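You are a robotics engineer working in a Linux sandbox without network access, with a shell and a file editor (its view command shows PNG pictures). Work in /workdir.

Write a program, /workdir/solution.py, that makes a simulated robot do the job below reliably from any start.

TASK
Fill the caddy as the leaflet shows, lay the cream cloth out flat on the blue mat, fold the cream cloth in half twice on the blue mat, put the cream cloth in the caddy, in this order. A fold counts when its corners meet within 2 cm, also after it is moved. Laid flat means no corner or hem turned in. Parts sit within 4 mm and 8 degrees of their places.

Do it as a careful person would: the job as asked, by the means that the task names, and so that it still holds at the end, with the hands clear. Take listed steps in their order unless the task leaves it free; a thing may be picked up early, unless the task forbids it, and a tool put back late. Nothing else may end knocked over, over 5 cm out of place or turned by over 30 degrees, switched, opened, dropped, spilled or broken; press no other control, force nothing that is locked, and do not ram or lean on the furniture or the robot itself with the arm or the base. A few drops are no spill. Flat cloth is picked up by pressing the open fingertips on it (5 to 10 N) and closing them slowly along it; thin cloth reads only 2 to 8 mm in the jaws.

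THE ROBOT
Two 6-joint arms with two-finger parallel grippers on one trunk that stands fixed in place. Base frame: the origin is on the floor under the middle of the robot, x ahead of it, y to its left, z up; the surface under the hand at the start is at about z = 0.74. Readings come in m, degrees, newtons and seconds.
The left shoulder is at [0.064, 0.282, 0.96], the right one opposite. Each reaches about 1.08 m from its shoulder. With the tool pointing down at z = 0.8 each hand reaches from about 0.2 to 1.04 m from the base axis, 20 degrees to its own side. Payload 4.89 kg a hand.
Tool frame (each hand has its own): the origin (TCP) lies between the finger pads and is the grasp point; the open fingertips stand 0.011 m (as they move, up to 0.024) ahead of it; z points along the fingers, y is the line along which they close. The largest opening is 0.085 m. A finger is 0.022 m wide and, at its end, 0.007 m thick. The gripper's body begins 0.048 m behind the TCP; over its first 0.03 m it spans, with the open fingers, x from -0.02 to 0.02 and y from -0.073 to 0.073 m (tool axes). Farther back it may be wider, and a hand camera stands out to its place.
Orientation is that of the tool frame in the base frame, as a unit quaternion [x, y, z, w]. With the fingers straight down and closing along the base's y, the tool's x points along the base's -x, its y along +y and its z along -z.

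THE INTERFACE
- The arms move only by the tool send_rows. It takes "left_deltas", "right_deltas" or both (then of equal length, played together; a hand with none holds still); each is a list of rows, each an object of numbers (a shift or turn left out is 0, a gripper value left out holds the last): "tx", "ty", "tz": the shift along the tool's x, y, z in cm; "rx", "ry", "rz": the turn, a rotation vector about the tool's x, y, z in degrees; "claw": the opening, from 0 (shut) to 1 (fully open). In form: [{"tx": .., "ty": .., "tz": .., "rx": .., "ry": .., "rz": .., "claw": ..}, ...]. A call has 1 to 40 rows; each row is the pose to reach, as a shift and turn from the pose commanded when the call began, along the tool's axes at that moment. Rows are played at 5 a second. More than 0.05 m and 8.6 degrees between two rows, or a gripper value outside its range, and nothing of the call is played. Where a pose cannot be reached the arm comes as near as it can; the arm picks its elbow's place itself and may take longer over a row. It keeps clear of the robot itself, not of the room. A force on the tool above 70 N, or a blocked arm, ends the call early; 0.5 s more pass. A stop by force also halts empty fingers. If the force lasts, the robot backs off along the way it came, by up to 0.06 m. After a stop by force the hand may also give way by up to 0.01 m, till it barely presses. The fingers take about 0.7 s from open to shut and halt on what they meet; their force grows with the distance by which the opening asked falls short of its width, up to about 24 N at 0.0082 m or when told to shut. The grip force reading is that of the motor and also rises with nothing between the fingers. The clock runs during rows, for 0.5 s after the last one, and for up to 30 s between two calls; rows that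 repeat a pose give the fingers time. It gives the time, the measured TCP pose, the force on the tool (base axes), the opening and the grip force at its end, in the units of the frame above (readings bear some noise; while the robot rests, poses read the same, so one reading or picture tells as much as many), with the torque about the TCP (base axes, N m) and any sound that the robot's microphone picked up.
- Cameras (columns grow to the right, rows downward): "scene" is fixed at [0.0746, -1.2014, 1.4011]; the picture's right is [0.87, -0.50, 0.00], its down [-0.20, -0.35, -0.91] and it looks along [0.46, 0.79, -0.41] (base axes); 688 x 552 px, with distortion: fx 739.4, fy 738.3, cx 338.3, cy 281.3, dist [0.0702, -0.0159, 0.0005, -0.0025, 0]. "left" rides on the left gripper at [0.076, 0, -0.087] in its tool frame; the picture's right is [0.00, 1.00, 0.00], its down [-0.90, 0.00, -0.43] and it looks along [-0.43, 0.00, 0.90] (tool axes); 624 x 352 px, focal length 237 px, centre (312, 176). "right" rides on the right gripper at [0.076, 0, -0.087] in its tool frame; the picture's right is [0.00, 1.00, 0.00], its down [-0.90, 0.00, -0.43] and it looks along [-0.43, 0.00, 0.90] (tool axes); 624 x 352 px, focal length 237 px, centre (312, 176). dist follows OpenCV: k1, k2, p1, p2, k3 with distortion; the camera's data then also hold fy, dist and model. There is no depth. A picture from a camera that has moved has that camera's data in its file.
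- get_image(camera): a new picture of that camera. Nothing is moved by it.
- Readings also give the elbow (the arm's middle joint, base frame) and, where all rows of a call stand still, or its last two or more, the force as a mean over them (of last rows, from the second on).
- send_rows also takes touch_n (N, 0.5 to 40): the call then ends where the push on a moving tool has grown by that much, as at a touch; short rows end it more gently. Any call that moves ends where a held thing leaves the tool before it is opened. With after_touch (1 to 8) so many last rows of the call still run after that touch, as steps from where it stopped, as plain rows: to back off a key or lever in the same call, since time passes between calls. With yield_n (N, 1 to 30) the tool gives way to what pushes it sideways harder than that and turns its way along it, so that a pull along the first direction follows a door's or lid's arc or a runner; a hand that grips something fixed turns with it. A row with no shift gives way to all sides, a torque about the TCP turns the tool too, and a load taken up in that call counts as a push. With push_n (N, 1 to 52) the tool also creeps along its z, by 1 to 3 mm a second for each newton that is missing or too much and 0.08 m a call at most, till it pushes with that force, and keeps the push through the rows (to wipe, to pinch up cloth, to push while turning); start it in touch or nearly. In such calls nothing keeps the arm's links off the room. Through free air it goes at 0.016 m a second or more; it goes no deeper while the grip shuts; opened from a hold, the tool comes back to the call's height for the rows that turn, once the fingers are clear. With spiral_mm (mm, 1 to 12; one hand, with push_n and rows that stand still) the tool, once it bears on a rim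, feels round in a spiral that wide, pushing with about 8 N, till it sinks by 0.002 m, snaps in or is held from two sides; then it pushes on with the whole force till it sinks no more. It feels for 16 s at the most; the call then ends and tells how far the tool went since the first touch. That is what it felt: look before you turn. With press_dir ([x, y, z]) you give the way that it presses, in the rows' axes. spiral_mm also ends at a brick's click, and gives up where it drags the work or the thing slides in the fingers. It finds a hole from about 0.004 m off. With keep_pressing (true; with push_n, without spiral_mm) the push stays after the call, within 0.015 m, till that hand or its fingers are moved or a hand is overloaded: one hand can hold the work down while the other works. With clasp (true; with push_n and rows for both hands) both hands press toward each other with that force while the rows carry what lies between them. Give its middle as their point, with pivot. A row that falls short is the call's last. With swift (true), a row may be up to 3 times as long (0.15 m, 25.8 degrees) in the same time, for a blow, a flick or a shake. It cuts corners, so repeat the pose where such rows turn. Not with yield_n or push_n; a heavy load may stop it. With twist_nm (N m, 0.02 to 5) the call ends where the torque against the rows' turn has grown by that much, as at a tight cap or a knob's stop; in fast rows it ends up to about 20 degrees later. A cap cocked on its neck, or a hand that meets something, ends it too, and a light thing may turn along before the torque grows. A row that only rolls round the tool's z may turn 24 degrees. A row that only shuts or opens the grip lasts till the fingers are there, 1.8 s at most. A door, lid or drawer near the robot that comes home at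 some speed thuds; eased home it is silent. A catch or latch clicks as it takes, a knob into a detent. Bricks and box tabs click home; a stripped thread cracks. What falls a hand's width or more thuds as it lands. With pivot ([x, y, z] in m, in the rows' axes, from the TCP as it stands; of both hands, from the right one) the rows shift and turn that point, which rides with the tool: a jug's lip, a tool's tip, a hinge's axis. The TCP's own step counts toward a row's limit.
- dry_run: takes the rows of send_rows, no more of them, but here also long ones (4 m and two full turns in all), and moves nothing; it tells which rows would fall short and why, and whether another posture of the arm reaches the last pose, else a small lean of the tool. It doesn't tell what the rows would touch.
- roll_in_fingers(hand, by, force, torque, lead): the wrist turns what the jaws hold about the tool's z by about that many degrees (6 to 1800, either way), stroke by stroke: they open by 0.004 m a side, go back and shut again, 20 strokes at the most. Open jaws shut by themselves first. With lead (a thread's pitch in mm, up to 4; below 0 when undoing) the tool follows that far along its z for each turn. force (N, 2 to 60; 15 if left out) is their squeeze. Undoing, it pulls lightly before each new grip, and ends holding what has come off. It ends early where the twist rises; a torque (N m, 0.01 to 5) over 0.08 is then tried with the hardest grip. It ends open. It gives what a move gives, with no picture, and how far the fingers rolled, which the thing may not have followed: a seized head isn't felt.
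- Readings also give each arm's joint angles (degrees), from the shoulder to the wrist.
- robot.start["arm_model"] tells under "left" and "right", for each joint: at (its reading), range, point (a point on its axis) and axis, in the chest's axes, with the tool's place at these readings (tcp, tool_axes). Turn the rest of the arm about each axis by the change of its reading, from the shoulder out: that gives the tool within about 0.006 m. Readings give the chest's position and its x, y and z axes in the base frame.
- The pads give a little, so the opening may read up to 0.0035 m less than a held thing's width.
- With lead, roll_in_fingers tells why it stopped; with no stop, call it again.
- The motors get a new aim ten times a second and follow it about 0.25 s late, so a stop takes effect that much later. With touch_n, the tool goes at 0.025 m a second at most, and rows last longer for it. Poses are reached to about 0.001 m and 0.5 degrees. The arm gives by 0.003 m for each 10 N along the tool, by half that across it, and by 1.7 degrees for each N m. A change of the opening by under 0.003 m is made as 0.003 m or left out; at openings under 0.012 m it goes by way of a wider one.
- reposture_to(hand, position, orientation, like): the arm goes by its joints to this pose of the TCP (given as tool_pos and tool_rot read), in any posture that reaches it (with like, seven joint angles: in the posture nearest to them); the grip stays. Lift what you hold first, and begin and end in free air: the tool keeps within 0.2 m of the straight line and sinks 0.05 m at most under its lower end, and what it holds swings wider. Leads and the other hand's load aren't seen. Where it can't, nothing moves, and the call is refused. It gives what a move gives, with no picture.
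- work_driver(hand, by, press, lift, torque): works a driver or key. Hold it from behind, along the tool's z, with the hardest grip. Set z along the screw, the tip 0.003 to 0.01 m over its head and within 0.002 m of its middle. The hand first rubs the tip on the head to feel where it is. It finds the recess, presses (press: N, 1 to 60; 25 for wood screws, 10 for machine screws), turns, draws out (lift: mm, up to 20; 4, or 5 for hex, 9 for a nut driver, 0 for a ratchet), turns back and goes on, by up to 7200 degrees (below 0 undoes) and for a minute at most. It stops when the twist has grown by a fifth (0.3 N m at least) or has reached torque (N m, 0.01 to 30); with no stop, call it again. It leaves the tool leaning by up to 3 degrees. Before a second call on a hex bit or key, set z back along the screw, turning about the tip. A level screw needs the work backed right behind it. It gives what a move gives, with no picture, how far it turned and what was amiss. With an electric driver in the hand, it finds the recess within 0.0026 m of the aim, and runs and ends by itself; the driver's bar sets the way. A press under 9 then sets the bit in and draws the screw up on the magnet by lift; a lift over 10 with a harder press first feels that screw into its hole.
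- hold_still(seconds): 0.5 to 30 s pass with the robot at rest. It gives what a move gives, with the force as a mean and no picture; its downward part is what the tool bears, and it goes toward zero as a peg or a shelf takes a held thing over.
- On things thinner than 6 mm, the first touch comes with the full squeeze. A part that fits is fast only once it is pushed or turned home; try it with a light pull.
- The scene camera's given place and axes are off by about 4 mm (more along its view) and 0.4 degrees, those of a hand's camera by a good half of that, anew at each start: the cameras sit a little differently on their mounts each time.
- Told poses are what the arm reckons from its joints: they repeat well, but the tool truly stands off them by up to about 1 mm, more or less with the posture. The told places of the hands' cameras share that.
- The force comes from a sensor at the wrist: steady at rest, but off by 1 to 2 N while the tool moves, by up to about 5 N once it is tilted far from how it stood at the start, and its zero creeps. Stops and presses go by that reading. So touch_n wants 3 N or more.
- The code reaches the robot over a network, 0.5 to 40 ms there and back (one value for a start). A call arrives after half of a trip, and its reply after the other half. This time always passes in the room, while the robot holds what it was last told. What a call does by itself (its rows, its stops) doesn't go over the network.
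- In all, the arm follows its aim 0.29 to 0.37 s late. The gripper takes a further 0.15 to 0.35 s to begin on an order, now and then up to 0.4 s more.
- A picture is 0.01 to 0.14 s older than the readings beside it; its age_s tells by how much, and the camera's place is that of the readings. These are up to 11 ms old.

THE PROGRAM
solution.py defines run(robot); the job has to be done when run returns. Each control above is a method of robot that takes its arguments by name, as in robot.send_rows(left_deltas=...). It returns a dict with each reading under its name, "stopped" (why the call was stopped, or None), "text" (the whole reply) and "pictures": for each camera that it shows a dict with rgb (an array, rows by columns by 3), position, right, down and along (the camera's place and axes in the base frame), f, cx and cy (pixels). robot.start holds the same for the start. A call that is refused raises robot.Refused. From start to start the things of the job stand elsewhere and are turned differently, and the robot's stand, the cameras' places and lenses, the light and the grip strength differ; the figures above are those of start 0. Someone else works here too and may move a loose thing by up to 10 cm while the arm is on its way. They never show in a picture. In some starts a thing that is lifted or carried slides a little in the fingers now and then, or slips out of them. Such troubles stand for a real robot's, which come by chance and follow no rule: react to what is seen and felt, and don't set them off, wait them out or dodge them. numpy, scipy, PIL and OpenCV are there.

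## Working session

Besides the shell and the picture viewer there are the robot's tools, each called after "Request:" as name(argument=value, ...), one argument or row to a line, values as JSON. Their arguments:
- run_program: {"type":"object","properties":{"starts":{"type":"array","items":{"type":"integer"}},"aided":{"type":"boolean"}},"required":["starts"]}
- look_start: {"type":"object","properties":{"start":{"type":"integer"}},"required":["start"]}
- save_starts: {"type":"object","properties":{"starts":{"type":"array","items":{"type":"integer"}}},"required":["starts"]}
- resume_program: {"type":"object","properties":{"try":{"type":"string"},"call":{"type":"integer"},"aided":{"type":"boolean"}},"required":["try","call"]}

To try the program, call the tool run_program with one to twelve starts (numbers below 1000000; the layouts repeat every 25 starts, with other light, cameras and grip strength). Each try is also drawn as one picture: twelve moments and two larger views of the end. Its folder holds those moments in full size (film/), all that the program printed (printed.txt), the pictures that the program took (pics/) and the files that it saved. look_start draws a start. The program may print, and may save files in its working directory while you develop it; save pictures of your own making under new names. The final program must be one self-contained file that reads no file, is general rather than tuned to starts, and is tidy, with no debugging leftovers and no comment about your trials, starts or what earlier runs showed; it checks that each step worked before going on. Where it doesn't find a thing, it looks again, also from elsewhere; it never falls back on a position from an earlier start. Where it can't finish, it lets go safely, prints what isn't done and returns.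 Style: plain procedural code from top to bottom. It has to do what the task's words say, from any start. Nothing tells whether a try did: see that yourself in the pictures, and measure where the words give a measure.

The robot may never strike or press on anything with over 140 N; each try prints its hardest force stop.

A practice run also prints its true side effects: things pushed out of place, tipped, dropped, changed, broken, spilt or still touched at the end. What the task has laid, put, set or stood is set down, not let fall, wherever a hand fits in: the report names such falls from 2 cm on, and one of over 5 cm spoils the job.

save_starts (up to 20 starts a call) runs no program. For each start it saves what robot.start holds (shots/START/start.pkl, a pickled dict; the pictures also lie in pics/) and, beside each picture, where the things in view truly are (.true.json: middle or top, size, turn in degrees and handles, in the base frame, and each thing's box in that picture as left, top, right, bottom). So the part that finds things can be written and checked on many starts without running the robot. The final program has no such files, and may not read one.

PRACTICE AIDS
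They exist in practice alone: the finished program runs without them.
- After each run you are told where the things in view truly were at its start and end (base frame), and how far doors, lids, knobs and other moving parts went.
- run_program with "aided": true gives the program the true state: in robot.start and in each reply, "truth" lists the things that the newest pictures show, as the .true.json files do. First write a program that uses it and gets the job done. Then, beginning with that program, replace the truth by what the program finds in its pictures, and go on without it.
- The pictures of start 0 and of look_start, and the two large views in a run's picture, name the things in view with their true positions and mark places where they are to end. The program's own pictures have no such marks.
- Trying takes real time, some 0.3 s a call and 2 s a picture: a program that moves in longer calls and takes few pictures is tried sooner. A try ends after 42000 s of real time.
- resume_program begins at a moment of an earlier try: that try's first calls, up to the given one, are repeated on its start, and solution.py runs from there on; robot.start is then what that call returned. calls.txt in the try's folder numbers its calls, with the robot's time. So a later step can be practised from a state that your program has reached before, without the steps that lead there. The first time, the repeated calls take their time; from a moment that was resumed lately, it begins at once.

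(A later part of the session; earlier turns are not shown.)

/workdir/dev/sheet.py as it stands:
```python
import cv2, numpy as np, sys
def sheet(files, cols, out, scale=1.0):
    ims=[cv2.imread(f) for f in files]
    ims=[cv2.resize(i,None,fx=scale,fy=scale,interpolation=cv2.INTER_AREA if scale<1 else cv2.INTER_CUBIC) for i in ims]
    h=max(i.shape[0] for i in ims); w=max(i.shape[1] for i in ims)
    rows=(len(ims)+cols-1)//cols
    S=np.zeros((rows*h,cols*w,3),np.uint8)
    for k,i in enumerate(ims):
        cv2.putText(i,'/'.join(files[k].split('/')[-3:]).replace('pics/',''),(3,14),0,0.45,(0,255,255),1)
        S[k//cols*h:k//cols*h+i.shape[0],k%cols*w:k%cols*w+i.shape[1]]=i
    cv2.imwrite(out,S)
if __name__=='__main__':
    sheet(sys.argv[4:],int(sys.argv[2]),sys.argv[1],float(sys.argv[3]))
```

View /workdir/view/b.png

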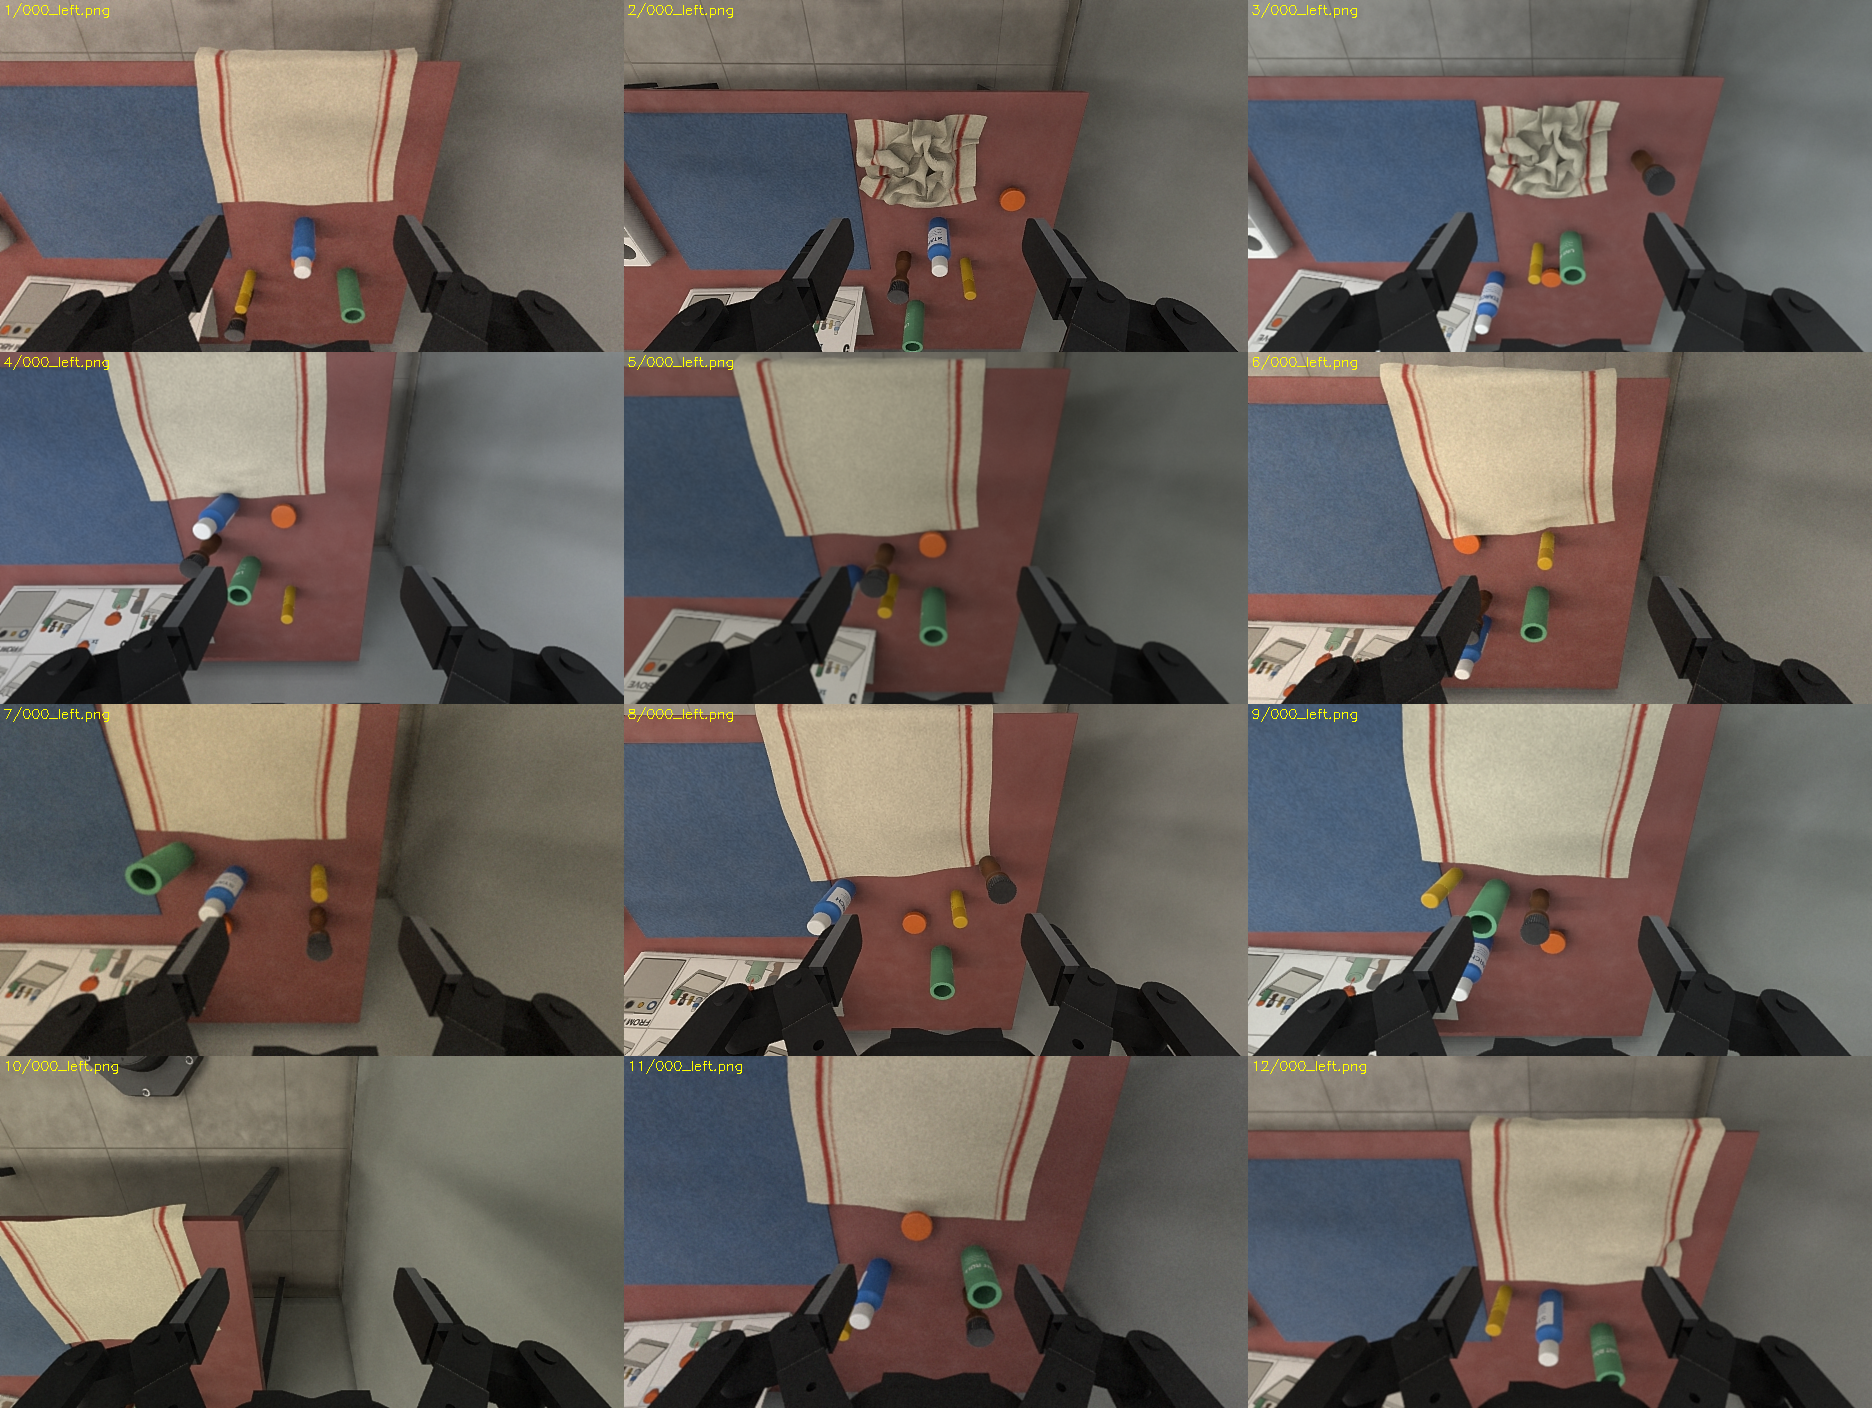

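View /workdir/view/c.png

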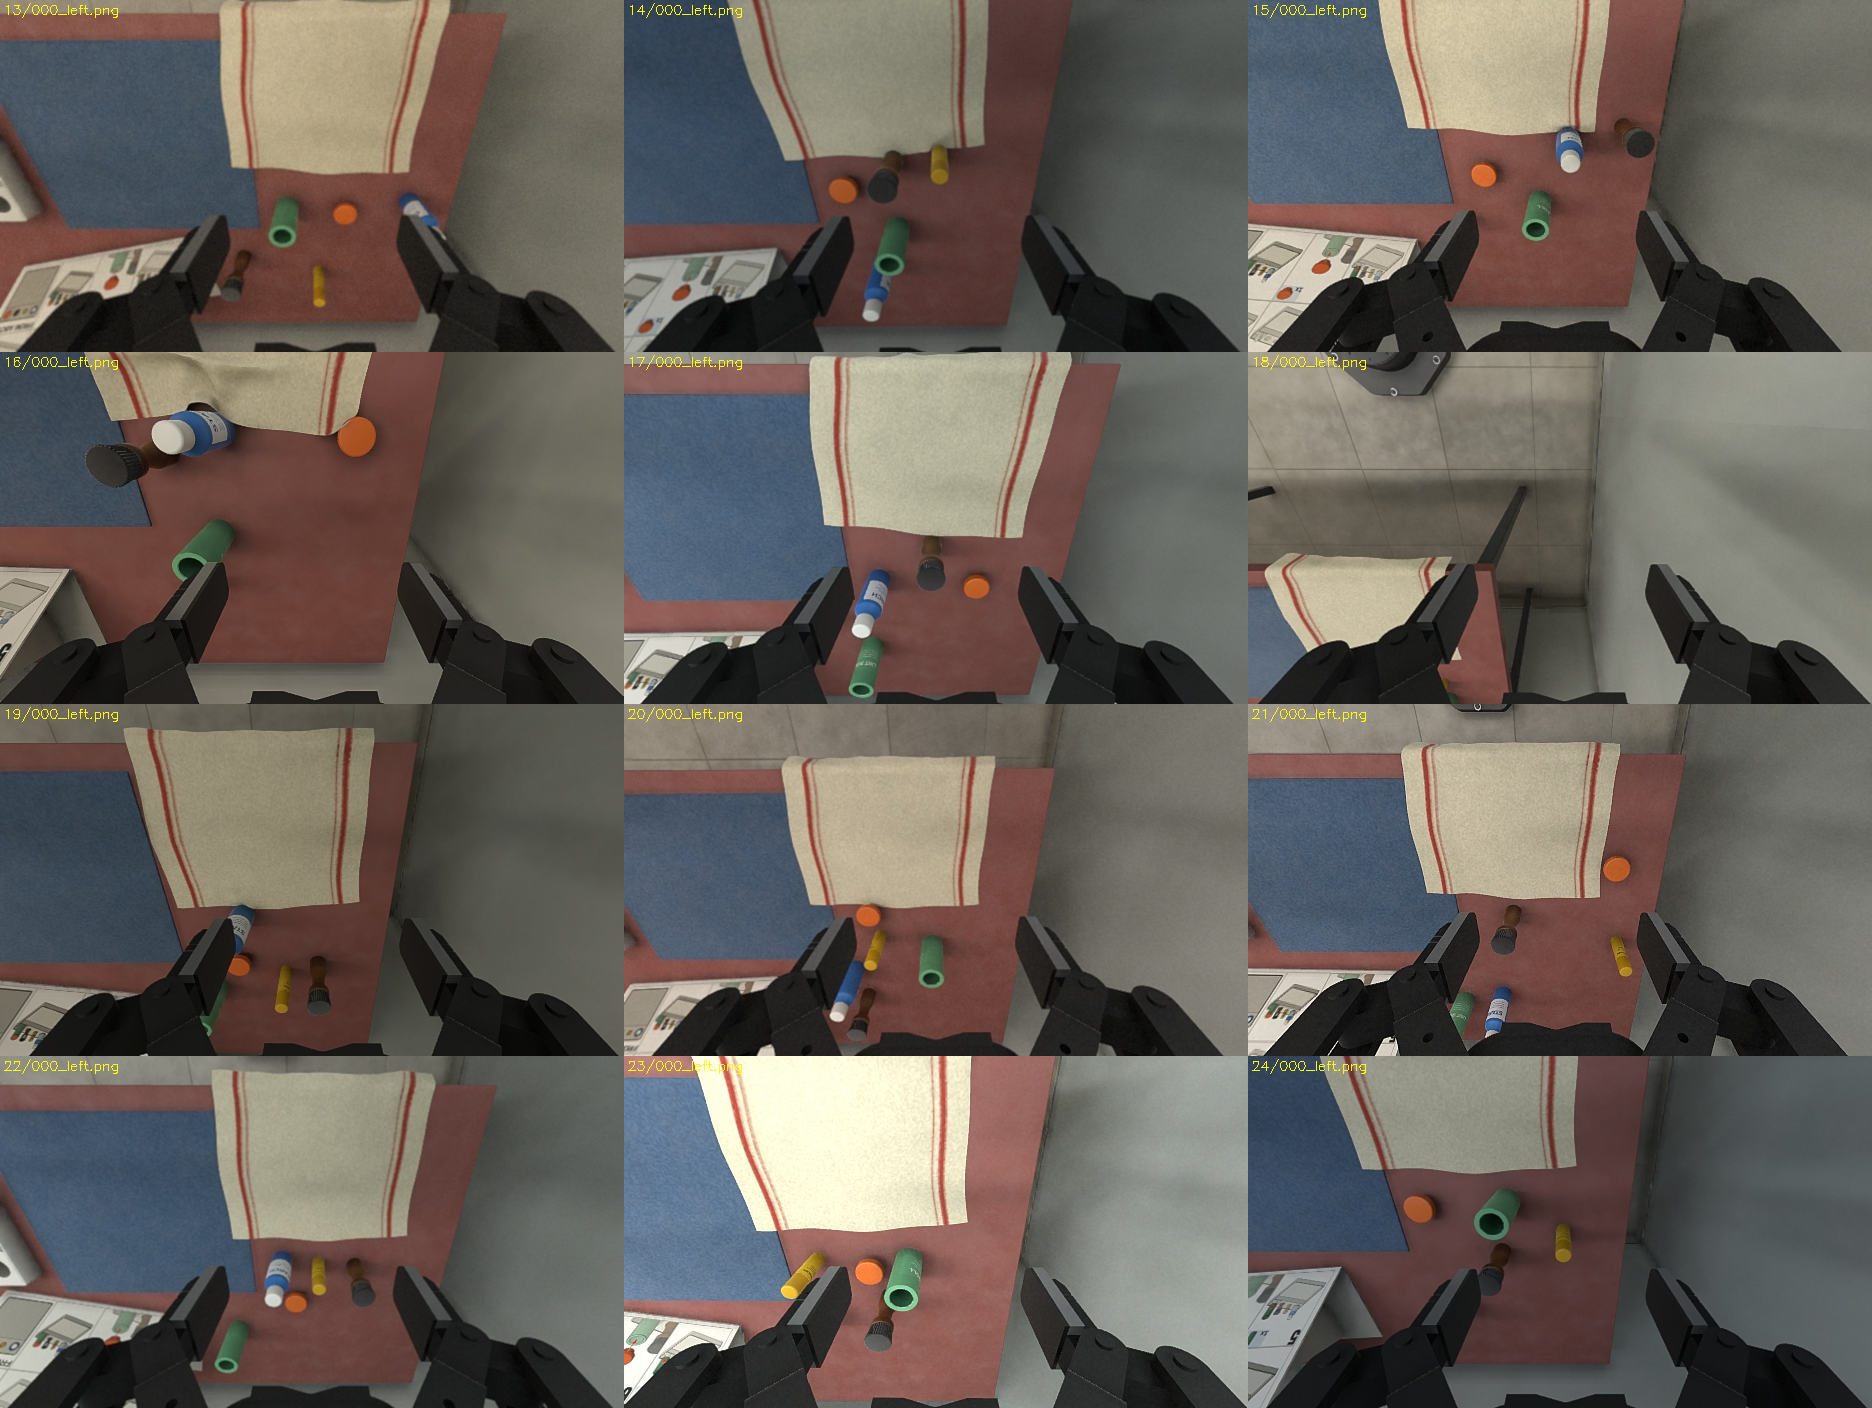

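```bash
cd /workdir
python3 - <<'E'
import json,pickle
for s in range(20,40):
    d=pickle.load(open(f'shots/{s}/start.pkl','rb'))
    T={}
    for c in ['scene','left','right']:
        for t in json.load(open(f'shots/{s}/pics/000_{c}.true.json'))['things']:
            T[t['name']+('_top' if 'top' in t else '')]=t
    print('==',s,d['left_tool_pos'],d['right_tool_pos'],d['pictures']['scene']['position'], d['pictures']['left']['f'])
    if s<25 or s in (27,28):
      for k,t in T.items():
        print('   ',k,t.get('centre',t.get('top')),t.get('yaw'),t.get('own_corners',''),t.get('lies_open',''))
    else: print('   ',T['blue mat_top']['top'],T['blue starch bottle']['centre'],T['cream cloth']['centre'])
E
python3 - <<'E'
import cv2
a=cv2.imread('shots/6/pics/000_scene.png')[110:380,440:688]
b=cv2.imread('shots/1/pics/000_scene.png')[140:410,320:568]
import numpy as np
cv2.imwrite('view/a.png',cv2.resize(np.hstack([a,b]),None,fx=3.5,fy=3.5,interpolation=cv2.INTER_CUBIC))
E
```

```text
== 20 [0.5855, 0.4686, 1.0644] [0.5558, -0.0722, 1.0363] [ 0.6052 -0.9     1.1338] 236.9
    blue starch bottle [0.93, 0.282, 0.803] 66.0  
    yellow stain stick [0.836, 0.348, 0.786] -12.0  
    round clothes brush [1.017, 0.3, 0.793] 179.0  
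    green lint roll [0.861, 0.459, 0.79] 57.0  
    orange stopper [0.775, 0.333, 0.752] 77.0  
    cream cloth [0.623, 0.387, 0.74] None [[0.493, 0.566, 0.716], [0.491, 0.226, 0.713], [0.757, 0.215, 0.745], [0.761, 0.555, 0.741]] 1.0
    blue mat_top [0.725, 0.045, 0.744] -90.0  
    caddy_top [0.673, -0.325, 0.744] -90.0  
    caddy [0.71, -0.325, 0.772] -90.0  
== 21 [0.5067, 0.3125, 1.0631] [0.6483, -0.1765, 1.0051] [-0.0032 -1.2134  1.2465] 236.9
    blue starch bottle [0.934, 0.172, 0.803] -62.0  
    yellow stain stick [0.771, 0.436, 0.786] -109.0  
    round clothes brush [0.698, 0.218, 0.793] 28.0  
    green lint roll [0.957, 0.076, 0.79] -91.0  
    orange stopper [0.595, 0.416, 0.752] 158.0  
    cream cloth [0.522, 0.228, 0.74] None [[0.395, 0.409, 0.717], [0.393, 0.069, 0.707], [0.652, 0.051, 0.745], [0.663, 0.393, 0.741]] 0.99
    blue mat_top [0.625, -0.105, 0.744] -90.0  
    caddy_top [0.573, -0.475, 0.744] -90.0  
    leaflet [0.954, -0.219, 0.873] -91.0  
    caddy [0.61, -0.475, 0.772] -90.0  
== 22 [0.5324, 0.1771, 1.0717] [0.5065, -0.2413, 1.0651] [-0.0275 -1.2684  1.2004] 236.9
    blue starch bottle [0.719, 0.116, 0.803] -119.0  
    yellow stain stick [0.725, 0.19, 0.786] -103.0  
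    round clothes brush [0.732, 0.266, 0.793] 7.0  
    green lint roll [0.911, 0.003, 0.79] 108.0  
    orange stopper [0.818, 0.143, 0.752] -146.0  
    cream cloth [0.53, 0.192, 0.74] None [[0.394, 0.366, 0.717], [0.391, 0.026, 0.73], [0.669, 0.022, 0.745], [0.664, 0.364, 0.741]] 1.0
    blue mat_top [0.625, -0.155, 0.744] -90.0  
    caddy_top [0.573, -0.525, 0.744] -90.0  
    caddy [0.61, -0.525, 0.772] -90.0  
== 23 [0.613, 0.3167, 1.0073] [0.6814, -0.3464, 1.0157] [ 0.2042 -0.9526  1.2853] 236.9
    blue starch bottle [0.879, 0.109, 0.803] -104.0  
    yellow stain stick [0.759, 0.112, 0.786] -170.0  
    round clothes brush [0.841, 0.229, 0.793] -68.0  
    green lint roll [0.761, 0.268, 0.79] -176.0  
    orange stopper [0.775, 0.203, 0.752] -92.0  
    cream cloth [0.564, 0.19, 0.738] None [[0.446, 0.36, 0.695], [0.443, 0.02, 0.711], [0.706, 0.024, 0.745], [0.69, 0.365, 0.741]] 0.95
    blue mat_top [0.675, -0.155, 0.744] -90.0  
    caddy_top [0.623, -0.525, 0.744] -90.0  
    caddy [0.66, -0.525, 0.772] -90.0  
    leaflet [0.978, -0.303, 0.873] -100.0  
== 24 [0.6548, 0.441, 1.0421] [0.5525, -0.0954, 1.0002] [0.0807 0.7072 1.2136] 236.9
    blue starch bottle [0.932, 0.24, 0.803] 47.0  
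    yellow stain stick [0.76, 0.444, 0.786] -107.0  
    round clothes brush [0.804, 0.33, 0.793] 12.0  
    green lint roll [0.706, 0.348, 0.79] 78.0  
    orange stopper [0.713, 0.207, 0.752] 122.0  
    cream cloth [0.515, 0.294, 0.738] None [[0.396, 0.469, 0.701], [0.395, 0.129, 0.704], [0.651, 0.123, 0.745], [0.648, 0.465, 0.741]] 0.95
    blue mat_top [0.625, -0.055, 0.744] -90.0  
    caddy_top [0.573, -0.425, 0.744] -90.0  
    caddy [0.61, -0.425, 0.772] -90.0  
    leaflet [0.95, -0.187, 0.873] -85.0  
== 25 [0.5768, 0.3274, 1.0085] [0.6658, -0.2601, 1.0609] [ 0.1587 -0.9268  1.1145] 236.9
    [0.675, -0.105, 0.744] [0.763, 0.145, 0.803] [0.574, 0.237, 0.74]
== 26 [0.6662, 0.3833, 1.0602] [0.5473, -0.1217, 0.9926] [ 0.1248 -1.1971  1.1568] 236.9
    [0.675, -0.005, 0.744] [0.764, 0.367, 0.803] [0.571, 0.369, 0.739]
== 27 [0.5536, 0.3127, 1.0754] [0.533, -0.1737, 1.0765] [0.1433 0.7155 1.1936] 236.9
    blue starch bottle [0.777, 0.313, 0.803] -34.0  
    yellow stain stick [0.881, 0.375, 0.786] 103.0  
    round clothes brush [0.865, 0.235, 0.793] -140.0  
    green lint roll [1.036, 0.256, 0.79] 7.0  
    orange stopper [0.704, 0.453, 0.752] 163.0  
    cream cloth [0.638, 0.274, 0.752] None [[0.55, 0.393, 0.743], [0.557, 0.166, 0.741], [0.689, 0.156, 0.741], [0.715, 0.388, 0.741]] 0.41
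    blue mat_top [0.725, -0.055, 0.744] -90.0  
    caddy_top [0.673, -0.425, 0.744] -90.0  
== 28 [0.6262, 0.2997, 1.0095] [0.5303, -0.1811, 1.0649] [-0.0911 -0.6308  1.2802] 236.9
    blue starch bottle [0.954, 0.144, 0.803] -94.0  
    yellow stain stick [0.859, 0.247, 0.786] 133.0  
    round clothes brush [0.648, 0.442, 0.793] -176.0  
    green lint roll [0.838, 0.319, 0.79] -29.0  
    orange stopper [0.938, 0.276, 0.752] 30.0  
    cream cloth [0.638, 0.274, 0.752] None [[0.55, 0.393, 0.743], [0.557, 0.166, 0.741], [0.689, 0.156, 0.741], [0.715, 0.388, 0.741]] 0.41
    blue mat_top [0.725, -0.055, 0.744] -90.0  
    caddy_top [0.673, -0.425, 0.744] -90.0  
== 29 [0.6073, 0.4495, 1.0485] [0.5918, -0.1376, 1.0537] [0.1159 0.7609 1.0595] 236.9
    [0.675, -0.055, 0.744] [0.716, 0.271, 0.803] [0.567, 0.287, 0.739]
== 30 [0.6073, 0.2938, 1.0682] [0.5869, -0.1276, 1.0101] [-0.0504 -0.7946  1.1353] 236.9
    [0.625, -0.105, 0.744] [0.745, 0.168, 0.803] [0.519, 0.226, 0.739]
== 31 [0.5757, 0.386, 1.0702] [0.6783, -0.1448, 0.9962] [ 0.2513 -0.8498  1.2049] 236.9
    [0.775, -0.055, 0.744] [1.03, 0.229, 0.803] [0.666, 0.322, 0.739]
== 32 [0.3757, 0.648, 0.9974] [0.6749, -0.2482, 1.047] [-0.3895 -1.4568  1.4463] 236.9
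    [0.675, -0.105, 0.744] [0.774, 0.258, 0.803] [0.564, 0.284, 0.738]
== 33 [0.5202, 0.2099, 1.0233] [0.5185, -0.2142, 1.0369] [-0.0476  0.5793  1.1982] 236.9
    [0.625, -0.155, 0.744] [0.69, 0.08, 0.803] [0.52, 0.176, 0.739]
== 34 [0.4013, 0.6091, 1.0039] [0.5116, -0.2292, 1.0689] [ 0.2094 -1.3289  1.4608] 236.9
    [0.725, -0.155, 0.744] [0.924, 0.105, 0.803] [0.639, 0.214, 0.74]
== 35 [0.3885, 0.6315, 1.0516] [0.715, -0.2635, 0.9989] [-0.2801 -0.9947  1.4474] 236.9
    [0.675, -0.105, 0.744] [0.935, 0.313, 0.803] [0.591, 0.257, 0.741]
== 36 [0.6924, 0.3844, 1.009] [0.5625, -0.2441, 1.0309] [ 0.4761 -1.0957  1.1522] 236.9
    [0.625, -0.155, 0.744] [0.768, 0.124, 0.803] [0.526, 0.208, 0.74]
== 37 [0.6889, 0.3922, 1.0265] [0.5948, -0.1096, 1.0485] [-0.0698 -0.5876  1.3114] 236.9
    [0.675, -0.055, 0.744] [0.741, 0.278, 0.803] [0.569, 0.336, 0.741]
== 38 [0.5909, 0.2708, 1.0805] [0.5417, -0.1443, 1.0221] [ 0.3236 -1.3214  1.3716] 236.9
    [0.625, -0.105, 0.744] [0.734, 0.417, 0.803] [0.527, 0.241, 0.74]
== 39 [0.7011, 0.3822, 1.017] [0.5716, -0.1645, 1.0291] [0.0493 0.627  1.112 ] 236.9
    [0.675, -0.055, 0.744] [0.95, 0.272, 0.803] [0.575, 0.284, 0.74]
```

View /workdir/view/a.png

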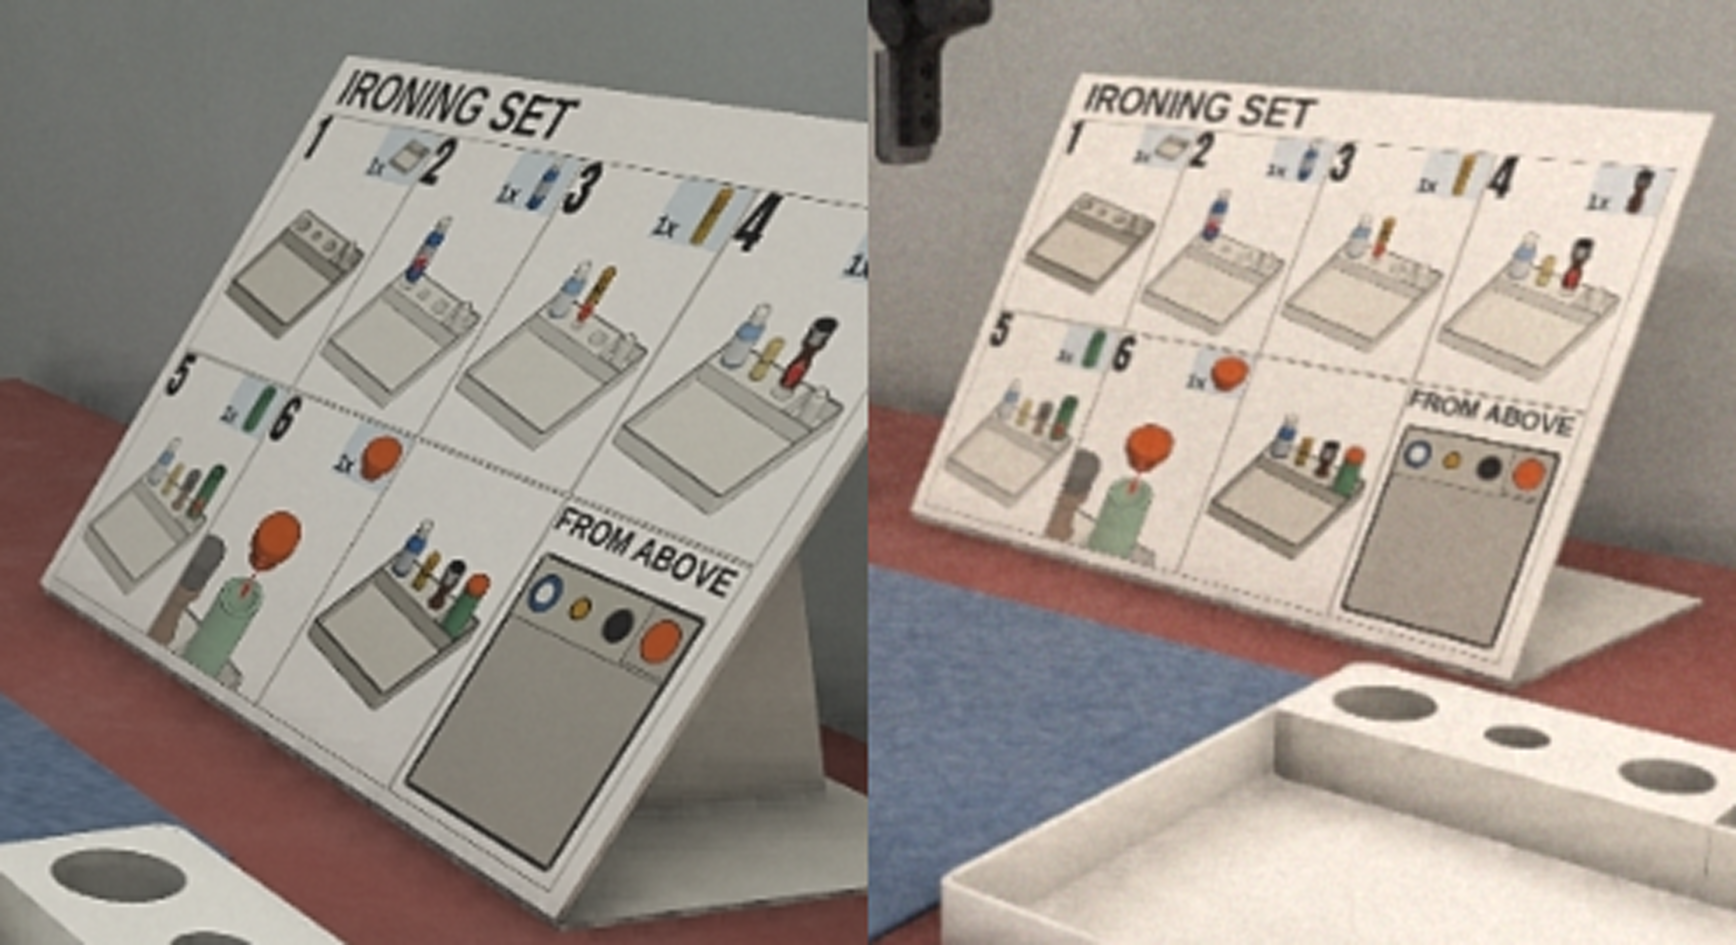

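```bash
cd /workdir
cat > dev/base.py <<'E'
import time
import numpy as np
import cv2
from scipy.spatial.transform import Rotation as Rot

S = {}

def begin(robot):
    S['robot'] = robot
    S['now'] = robot.start
    S['t0'] = time.time()

def down(yaw=0.0, lean=0.0, roll=0.0):
    return (Rot.from_euler('z', yaw, degrees=True) * Rot.from_euler('y', -lean, degrees=True) * Rot.from_euler('x', roll, degrees=True) * Rot.from_quat([0, 1, 0, 0]))

def pose(hand):
    return np.array(S['now'][hand + '_tool_pos'], float), Rot.from_quat(S['now'][hand + '_tool_rot'])

def say(tag=''):
    r = S['now']
    print(f"[{time.time()-S['t0']:.0f}s sim {r['time']:.1f}] {tag} stop={r['stopped']}")
    for h in ('left', 'right'):
        print('    ', h, r[h + '_tool_pos'], 'F', r[h + '_contact_force'], 'w', r[h + '_gripper_width'], 'g', r[h + '_finger_force'])

def play(paths, **opt):
    n = max(len(p) for p in paths.values())
    for k in range(0, n, 40):
        args = {}
        for hand, path in paths.items():
            p0, R0 = pose(hand) if k == 0 else path[min(k - 1, len(path) - 1)][:2]
            rows = []
            for i in range(k, min(k + 40, n)):
                p, R, c = path[min(i, len(path) - 1)]
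                t = R0.inv().apply(p - p0) * 100
                r = (R0.inv() * R).as_rotvec(degrees=True)
                row = dict(zip(('tx', 'ty', 'tz', 'rx', 'ry', 'rz'), map(float, (*t, *r))))
                if c is not None:
                    row['claw'] = float(np.clip(c / 0.085, 0, 1))
                rows.append(row)
            args[hand + '_deltas'] = rows
        S['now'] = S['robot'].send_rows(**args, **opt)
        if S['now']['stopped']:
            break
    return S['now']

def go(step=0.045, opt={}, **goals):
    """goals: hand=[(p,R,opening),...] same number of waypoints"""
    goals = {h: (g if isinstance(g, list) else [g]) for h, g in goals.items()}
    cur = {h: pose(h) for h in goals}
    paths = {h: [] for h in goals}
    for k in range(max(len(g) for g in goals.values())):
        n = 1
        W = {}
        for h, g in goals.items():
            w = list(g[min(k, len(g) - 1)]) + [None] * 2
            p = cur[h][0] if w[0] is None else np.array(w[0], float)
            R = cur[h][1] if w[1] is None else w[1]
            W[h] = p, R, w[2]
            n = max(n, int(np.ceil(np.linalg.norm(p - cur[h][0]) / step)), int(np.ceil(np.degrees((cur[h][1].inv() * R).magnitude()) / 8)))
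        for h, (p, R, c) in W.items():
            rv = (cur[h][1].inv() * R).as_rotvec()
            for i in range(1, n + 1):
                paths[h].append((cur[h][0] + (p - cur[h][0]) * i / n, cur[h][1] * Rot.from_rotvec(rv * i / n), c))
            cur[h] = p, R
    return play(paths, **opt)

def snap(cam):
    r = S['robot'].get_image(camera=cam)
    S['img'] = r
    return r['pictures'][cam]

def truth(name, r=None):
    r = r or S.get('img') or S['now']
    return [t for t in r.get('truth', []) if t['name'] == name]
E
cat > dev/mk.sh <<'E'
#!/bin/bash
cat /workdir/dev/base.py "$@" > /workdir/solution.py
E
chmod +x dev/mk.sh
cat > dev/e1.py <<'E'

def run(robot):
    import os
    begin(robot)
    print(os.getcwd(), os.listdir('.'))
    print(robot.start['truth'])
    r = go(right=([0.70, -0.475, 0.95], down()), left=([0.72, 0.24, 0.98], down()))
    say('over'); print(r['text']); print(r.keys(), r['pictures'].keys())
    snap('right'); print(S['img']['text'], S['img'].keys()); snap('left'); say('pics')
    go(right=([0.78, -0.475, 0.85], down(0, -25)), left=([0.80, 0.24, 0.90], down(0,10)))
    snap('right'); snap('left'); say('pics')
    go(right=([0.74, -0.475, 0.86], down(0, 15)), left=([0.65, 0.24, 1.1], down(0,-25)))
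    snap('right'); snap('left'); say('pics')
    go(right=([0.85, -0.17, 0.98], down(0, 25)), left=([0.5, 0.3, 0.9], down(0,40)))
    snap('right'); snap('left'); snap('scene'); say('pics')
    r = robot.dry_run(left_deltas=[dict(tx=-10, tz=70)])
    print(r)
E
dev/mk.sh dev/e1.py
```

```text
(no output)
```

Request:
run_program(
  starts=[0],
  aided=true,
)

```text
start 0: the program ran to its end; ended at 9 s after 14 calls; force stops 0; side effects: none; picture: runs/003_start0/film.png
truly, at the start (base frame, m): blue starch bottle middle [0.763, 0.145, 0.803], turned -95.0 degrees; yellow stain stick middle [0.696, 0.334, 0.787], turned -57.0 degrees; round clothes brush middle [0.938, 0.296, 0.793], turned -40.0 degrees; green lint roll middle [0.872, 0.211, 0.79], turned 38.0 degrees; orange stopper middle [0.758, 0.224, 0.752], turned -1.0 degrees; cream cloth middle [0.574, 0.237, 0.74], its own corners [[0.449, 0.427, 0.741], [0.446, 0.09, 0.697], [0.691, 0.053, 0.745], [0.725, 0.392, 0.741]], 99% lying open; blue mat top [0.675, -0.105, 0.744], turned -90.0 degrees; caddy top [0.623, -0.475, 0.744], turned -90.0 degrees; caddy middle [0.66, -0.475, 0.772], turned -90.0 degrees
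truly, at the end (base frame, m): blue starch bottle middle [0.763, 0.145, 0.803], turned -95.0 degrees; yellow stain stick middle [0.696, 0.334, 0.787], turned -57.0 degrees; round clothes brush middle [0.938, 0.296, 0.793], turned -40.0 degrees; green lint roll middle [0.872, 0.211, 0.79], turned 38.0 degrees; orange stopper middle [0.758, 0.224, 0.752], turned -1.0 degrees; cream cloth middle [0.574, 0.237, 0.74], its own corners [[0.449, 0.427, 0.741], [0.446, 0.09, 0.697], [0.691, 0.053, 0.745], [0.725, 0.392, 0.741]], 99% lying open; blue mat top [0.675, -0.105, 0.744], turned -90.0 degrees; caddy top [0.623, -0.475, 0.744], turned -90.0 degrees; leaflet middle [1.03, -0.142, 0.873], turned -91.0 degrees; caddy middle [0.66, -0.475, 0.772], turned -90.0 degrees
2] F [-0.1, -0.2, 0.3] w 0.0853 g 0.1
     right [0.7003, -0.475, 0.9502] F [-0.5, 0.0, 0.3] w 0.0853 g 0.1
[4s sim 4.0] pics stop=None
     left [0.8, 0.2406, 0.8999] F [0.3, -0.5, 0.1] w 0.0853 g 0.2
     right [0.7801, -0.475, 0.8498] F [0.3, 0.0, 0.5] w 0.0853 g 0.1
[6s sim 6.0] pics stop=None
     left [0.6491, 0.2395, 1.0993] F [-0.9, -0.7, -0.4] w 0.0853 g 0.0
     right [0.7397, -0.4748, 0.8599] F [-0.6, -0.5, -0.2] w 0.0853 g 0.0
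[9s sim 8.5] pics stop=None
     left [0.4994, 0.3005, 0.9007] F [0.8, -0.4, 0.5] w 0.0853 g 0.0
     right [0.8503, -0.1698, 0.981] F [-0.7, -0.7, -0.6] w 0.0853 g 0.1
{'stopped': None, 'text': 'left hand would fall short: row 1 (row 1: joint 2 at its end (1 is at the shoulder); short by 0.027 m and 0.0 degrees; no clear posture reaches the last pose from here)', 'left hand would fall short': 'row 1 (row 1: joint 2 at its end (1 is at the shoulder); short by 0.027 m and 0.0 degrees; no clear posture reaches the last pose from here)', 'truth': [{'name': 'blue starch bottle', 'centre': [0.763, 0.145, 0.803], 'size': [0.042, 0.042, 0.126], 'yaw': -95.0, 'tilt': 0, 'foot_top_z': [0.74, 0.866]}, {'name': 'yellow stain stick', 'centre': [0.696, 0.334, 0.787], 'size': [0.024, 0.024, 0.092], 'yaw': -57.0, 'tilt': 1, 'foot_top_z': [0.74, 0.833]}, {'name': 'round clothes brush', 'centre': [0.938, 0.296, 0.793], 'size': [0.04, 0.04, 0.106], 'yaw': -40.0, 'tilt': 0, 'foot_top_z': [0.74, 0.846]}, {'name': 'green lint roll', 'centre': [0.872, 0.211, 0.79], 'size': [0.046, 0.044, 0.1], 'yaw': 38.0, 'tilt': 0, 'foot_top_z': [0.74, 0.84]}, {'name': 'orange stopper', 'centre': [0.758, 0.224, 0.752], 'size': [0.047, 0.047, 0.025], 'yaw': -1.0, 'tilt': 0, 'foot_top_z': [0.74, 0.765]}, {'name': 'cream cloth', 'centre': [0.574, 0.237, 0.74], 'corners': [[0.446, 0.09, 0.697], [0.691, 0.053, 0.745], [0.725, 0.392, 0.741], [0.449, 0.427, 0.741]], 'top_z': 0.745, 'own_corners': [[0.449, 0.427, 0.741], [0.446, 0.09, 0.697], [0.691, 0.053, 0.745], [0.725, 0.392, 0.741]], 'lies_open': 0.99}, {'name': 'blue mat', 'top': [0.675, -0.105, 0.744], 'size': [0.42, 0.36], 'yaw': -90.0}, {'name': 'caddy', 'top': [0.623, -0.475, 0.744], 'size': [0.248, 0.214], 'yaw': -90.0}, {'name': 'leaflet', 'centre': [1.03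, -0.142, 0.873], 'size': [0.42, 0.193, 0.265], 'yaw': -91.0, 'tilt': 0, 'foot_top_z': [0.74, 1.005]}, {'name': 'caddy', 'centre': [0.66, -0.475, 0.772], 'size': [0.26, 0.3, 0.064], 'yaw': -90.0, 'tilt': 0, 'foot_top_z': [0.74, 0.804]}], 'pictures': {}}
```

```bash
cd /workdir; ls -R runs/003_start0 | head -70; cut -c1-400 runs/003_start0/printed.txt | head -40; cat runs/003_start0/calls.txt | cut -c1-200
```

```text
runs/003_start0:
calls.txt
film
film.png
pics
printed.txt
solution.py

runs/003_start0/film:
00_0s.png
01_0s.png
02_6s.png
03_6s.png
04_6s.png
05_6s.png
06_9s.png
07_9s.png
08_9s.png
09_9s.png
10_9s.png
11_9s.png

runs/003_start0/pics:
000_left.json
000_left.png
000_right.json
000_right.png
000_scene.json
000_scene.png
002_right.json
002_right.png
003_left.json
003_left.png
005_right.json
005_right.png
006_left.json
006_left.png
009_right.json
009_right.png
010_left.json
010_left.png
012_right.json
012_right.png
013_left.json
013_left.png
014_scene.json
014_scene.png
/workdir/runs/003_start0 ['.link', 'solution.py', 'printed.txt', 'pics']
[{'name': 'blue starch bottle', 'centre': [0.763, 0.145, 0.803], 'size': [0.042, 0.042, 0.126], 'yaw': -95.0, 'tilt': 0, 'foot_top_z': [0.74, 0.866]}, {'name': 'yellow stain stick', 'centre': [0.696, 0.334, 0.787], 'size': [0.024, 0.024, 0.092], 'yaw': -57.0, 'tilt': 1, 'foot_top_z': [0.74, 0.833]}, {'name': 'round clothes brush', 'centre': [0.938, 0.296, 0.793], 'size': [0.04, 0.04, 0.106], 'yaw'
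[1s sim 2.3] over stop=None
     left [0.7201, 0.2398, 0.9802] F [-0.1, -0.2, 0.3] w 0.0853 g 0.1
     right [0.7003, -0.475, 0.9502] F [-0.5, 0.0, 0.3] w 0.0853 g 0.1
time: 2.3
left_tool_pos: [0.7201, 0.2398, 0.9802]
left_tool_rot: [0.0, 1.0, 0.0, 0.0]
left_contact_force: [-0.1, -0.2, 0.3]
left_torque: [0.02, -0.01, 0.02]
left_gripper_width: 0.0853
left_finger_force: 0.1
left_joint angles: [4.0, 27.5, 0.0, 79.5, 107.0, 90.0, 4.0]
left_elbow: [0.255, 0.399, 1.337]
right_tool_pos: [0.7003, -0.475, 0.9502]
right_tool_rot: [0.0, 1.0, 0.001, -0.001]
right_contact_force: [-0.5, 0.0, 0.3]
right_torque: [-0.02, -0.06, 0.0]
right_gripper_width: 0.0853
right_finger_force: 0.1
right_joint angles: [-17.0, 23.6, 0.0, 90.0, 113.4, 89.9, -17.0]
right_elbow: [0.225, -0.4633, 1.35]
left joints allow a turn about the tool's z of: [180.0, -170.0]
right joints allow a turn about the tool's z of: [190.0, -150.0]
chest position: [0.0002, -0.0001, 0.9601]
chest axes: [[1.0, -0.0001, 0.0], [0.0001, 1.0, 0.0], [0.0, 0.0, 1.0]]
dict_keys(['stopped', 'text', 'time', 'left_tool_pos', 'left_tool_rot', 'left_contact_force', 'left_torque', 'left_gripper_width', 'left_finger_force', 'left_joint angles', 'left_elbow', 'right_tool_pos', 'right_tool_rot', 'right_contact_force', 'right_torque', 'right_gripper_width', 'right_finger_force', 'right_joint angles', 'right_elbow', "left joints allow a turn about the tool's z of", "right
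taken dict_keys(['stopped', 'text', 'taken', 'truth', 'pictures'])
[2s sim 2.3] pics stop=None
     left [0.7201, 0.2398, 0.9802] F [-0.1, -0.2, 0.3] w 0.0853 g 0.1
     right [0.7003, -0.475, 0.9502] F [-0.5, 0.0, 0.3] w 0.0853 g 0.1
[4s sim 4.0] pics stop=None
     left [0.8, 0.2406, 0.8999] F [0.3, -0.5, 0.1] w 0.0853 g 0.2
     right [0.7801, -0.475, 0.8498] F [0.3, 0.0, 0.5] w 0.0853 g 0.1
[6s sim 6.0] pics stop=None
     left [0.6491, 0.2395, 1.0993] F [-0.9, -0.7, -0.4] w 0.0853 g 0.0
     right [0.7397, -0.4748, 0.8599] F [-0.6, -0.5, -0.2] w 0.0853 g 0.0
[9s sim 8.5] pics stop=None
     left [0.4994, 0.3005, 0.9007] F [0.8, -0.4, 0.5] w 0.0853 g 0.0
     right [0.8503, -0.1698, 0.981] F [-0.7, -0.7, -0.6] w 0.0853 g 0.1
1 2.3 s send_rows
2 2.4 s get_image
3 2.4 s get_image
4 4.0 s send_rows
5 4.0 s get_image
6 4.0 s get_image
7 6.0 s send_rows
8 6.0 s get_image
9 6.0 s get_image
10 8.5 s send_rows
11 8.5 s get_image
12 8.5 s get_image
13 8.5 s get_image
14 8.6 s dry_run
```

```bash
cd /workdir; python3 dev/sheet.py view/a.png 2 1.5 $(ls runs/003_start0/pics/0{02,05,09,12}_right.png runs/003_start0/pics/0{03,06,10,13}_left.png)
```

```text
(no output)
```

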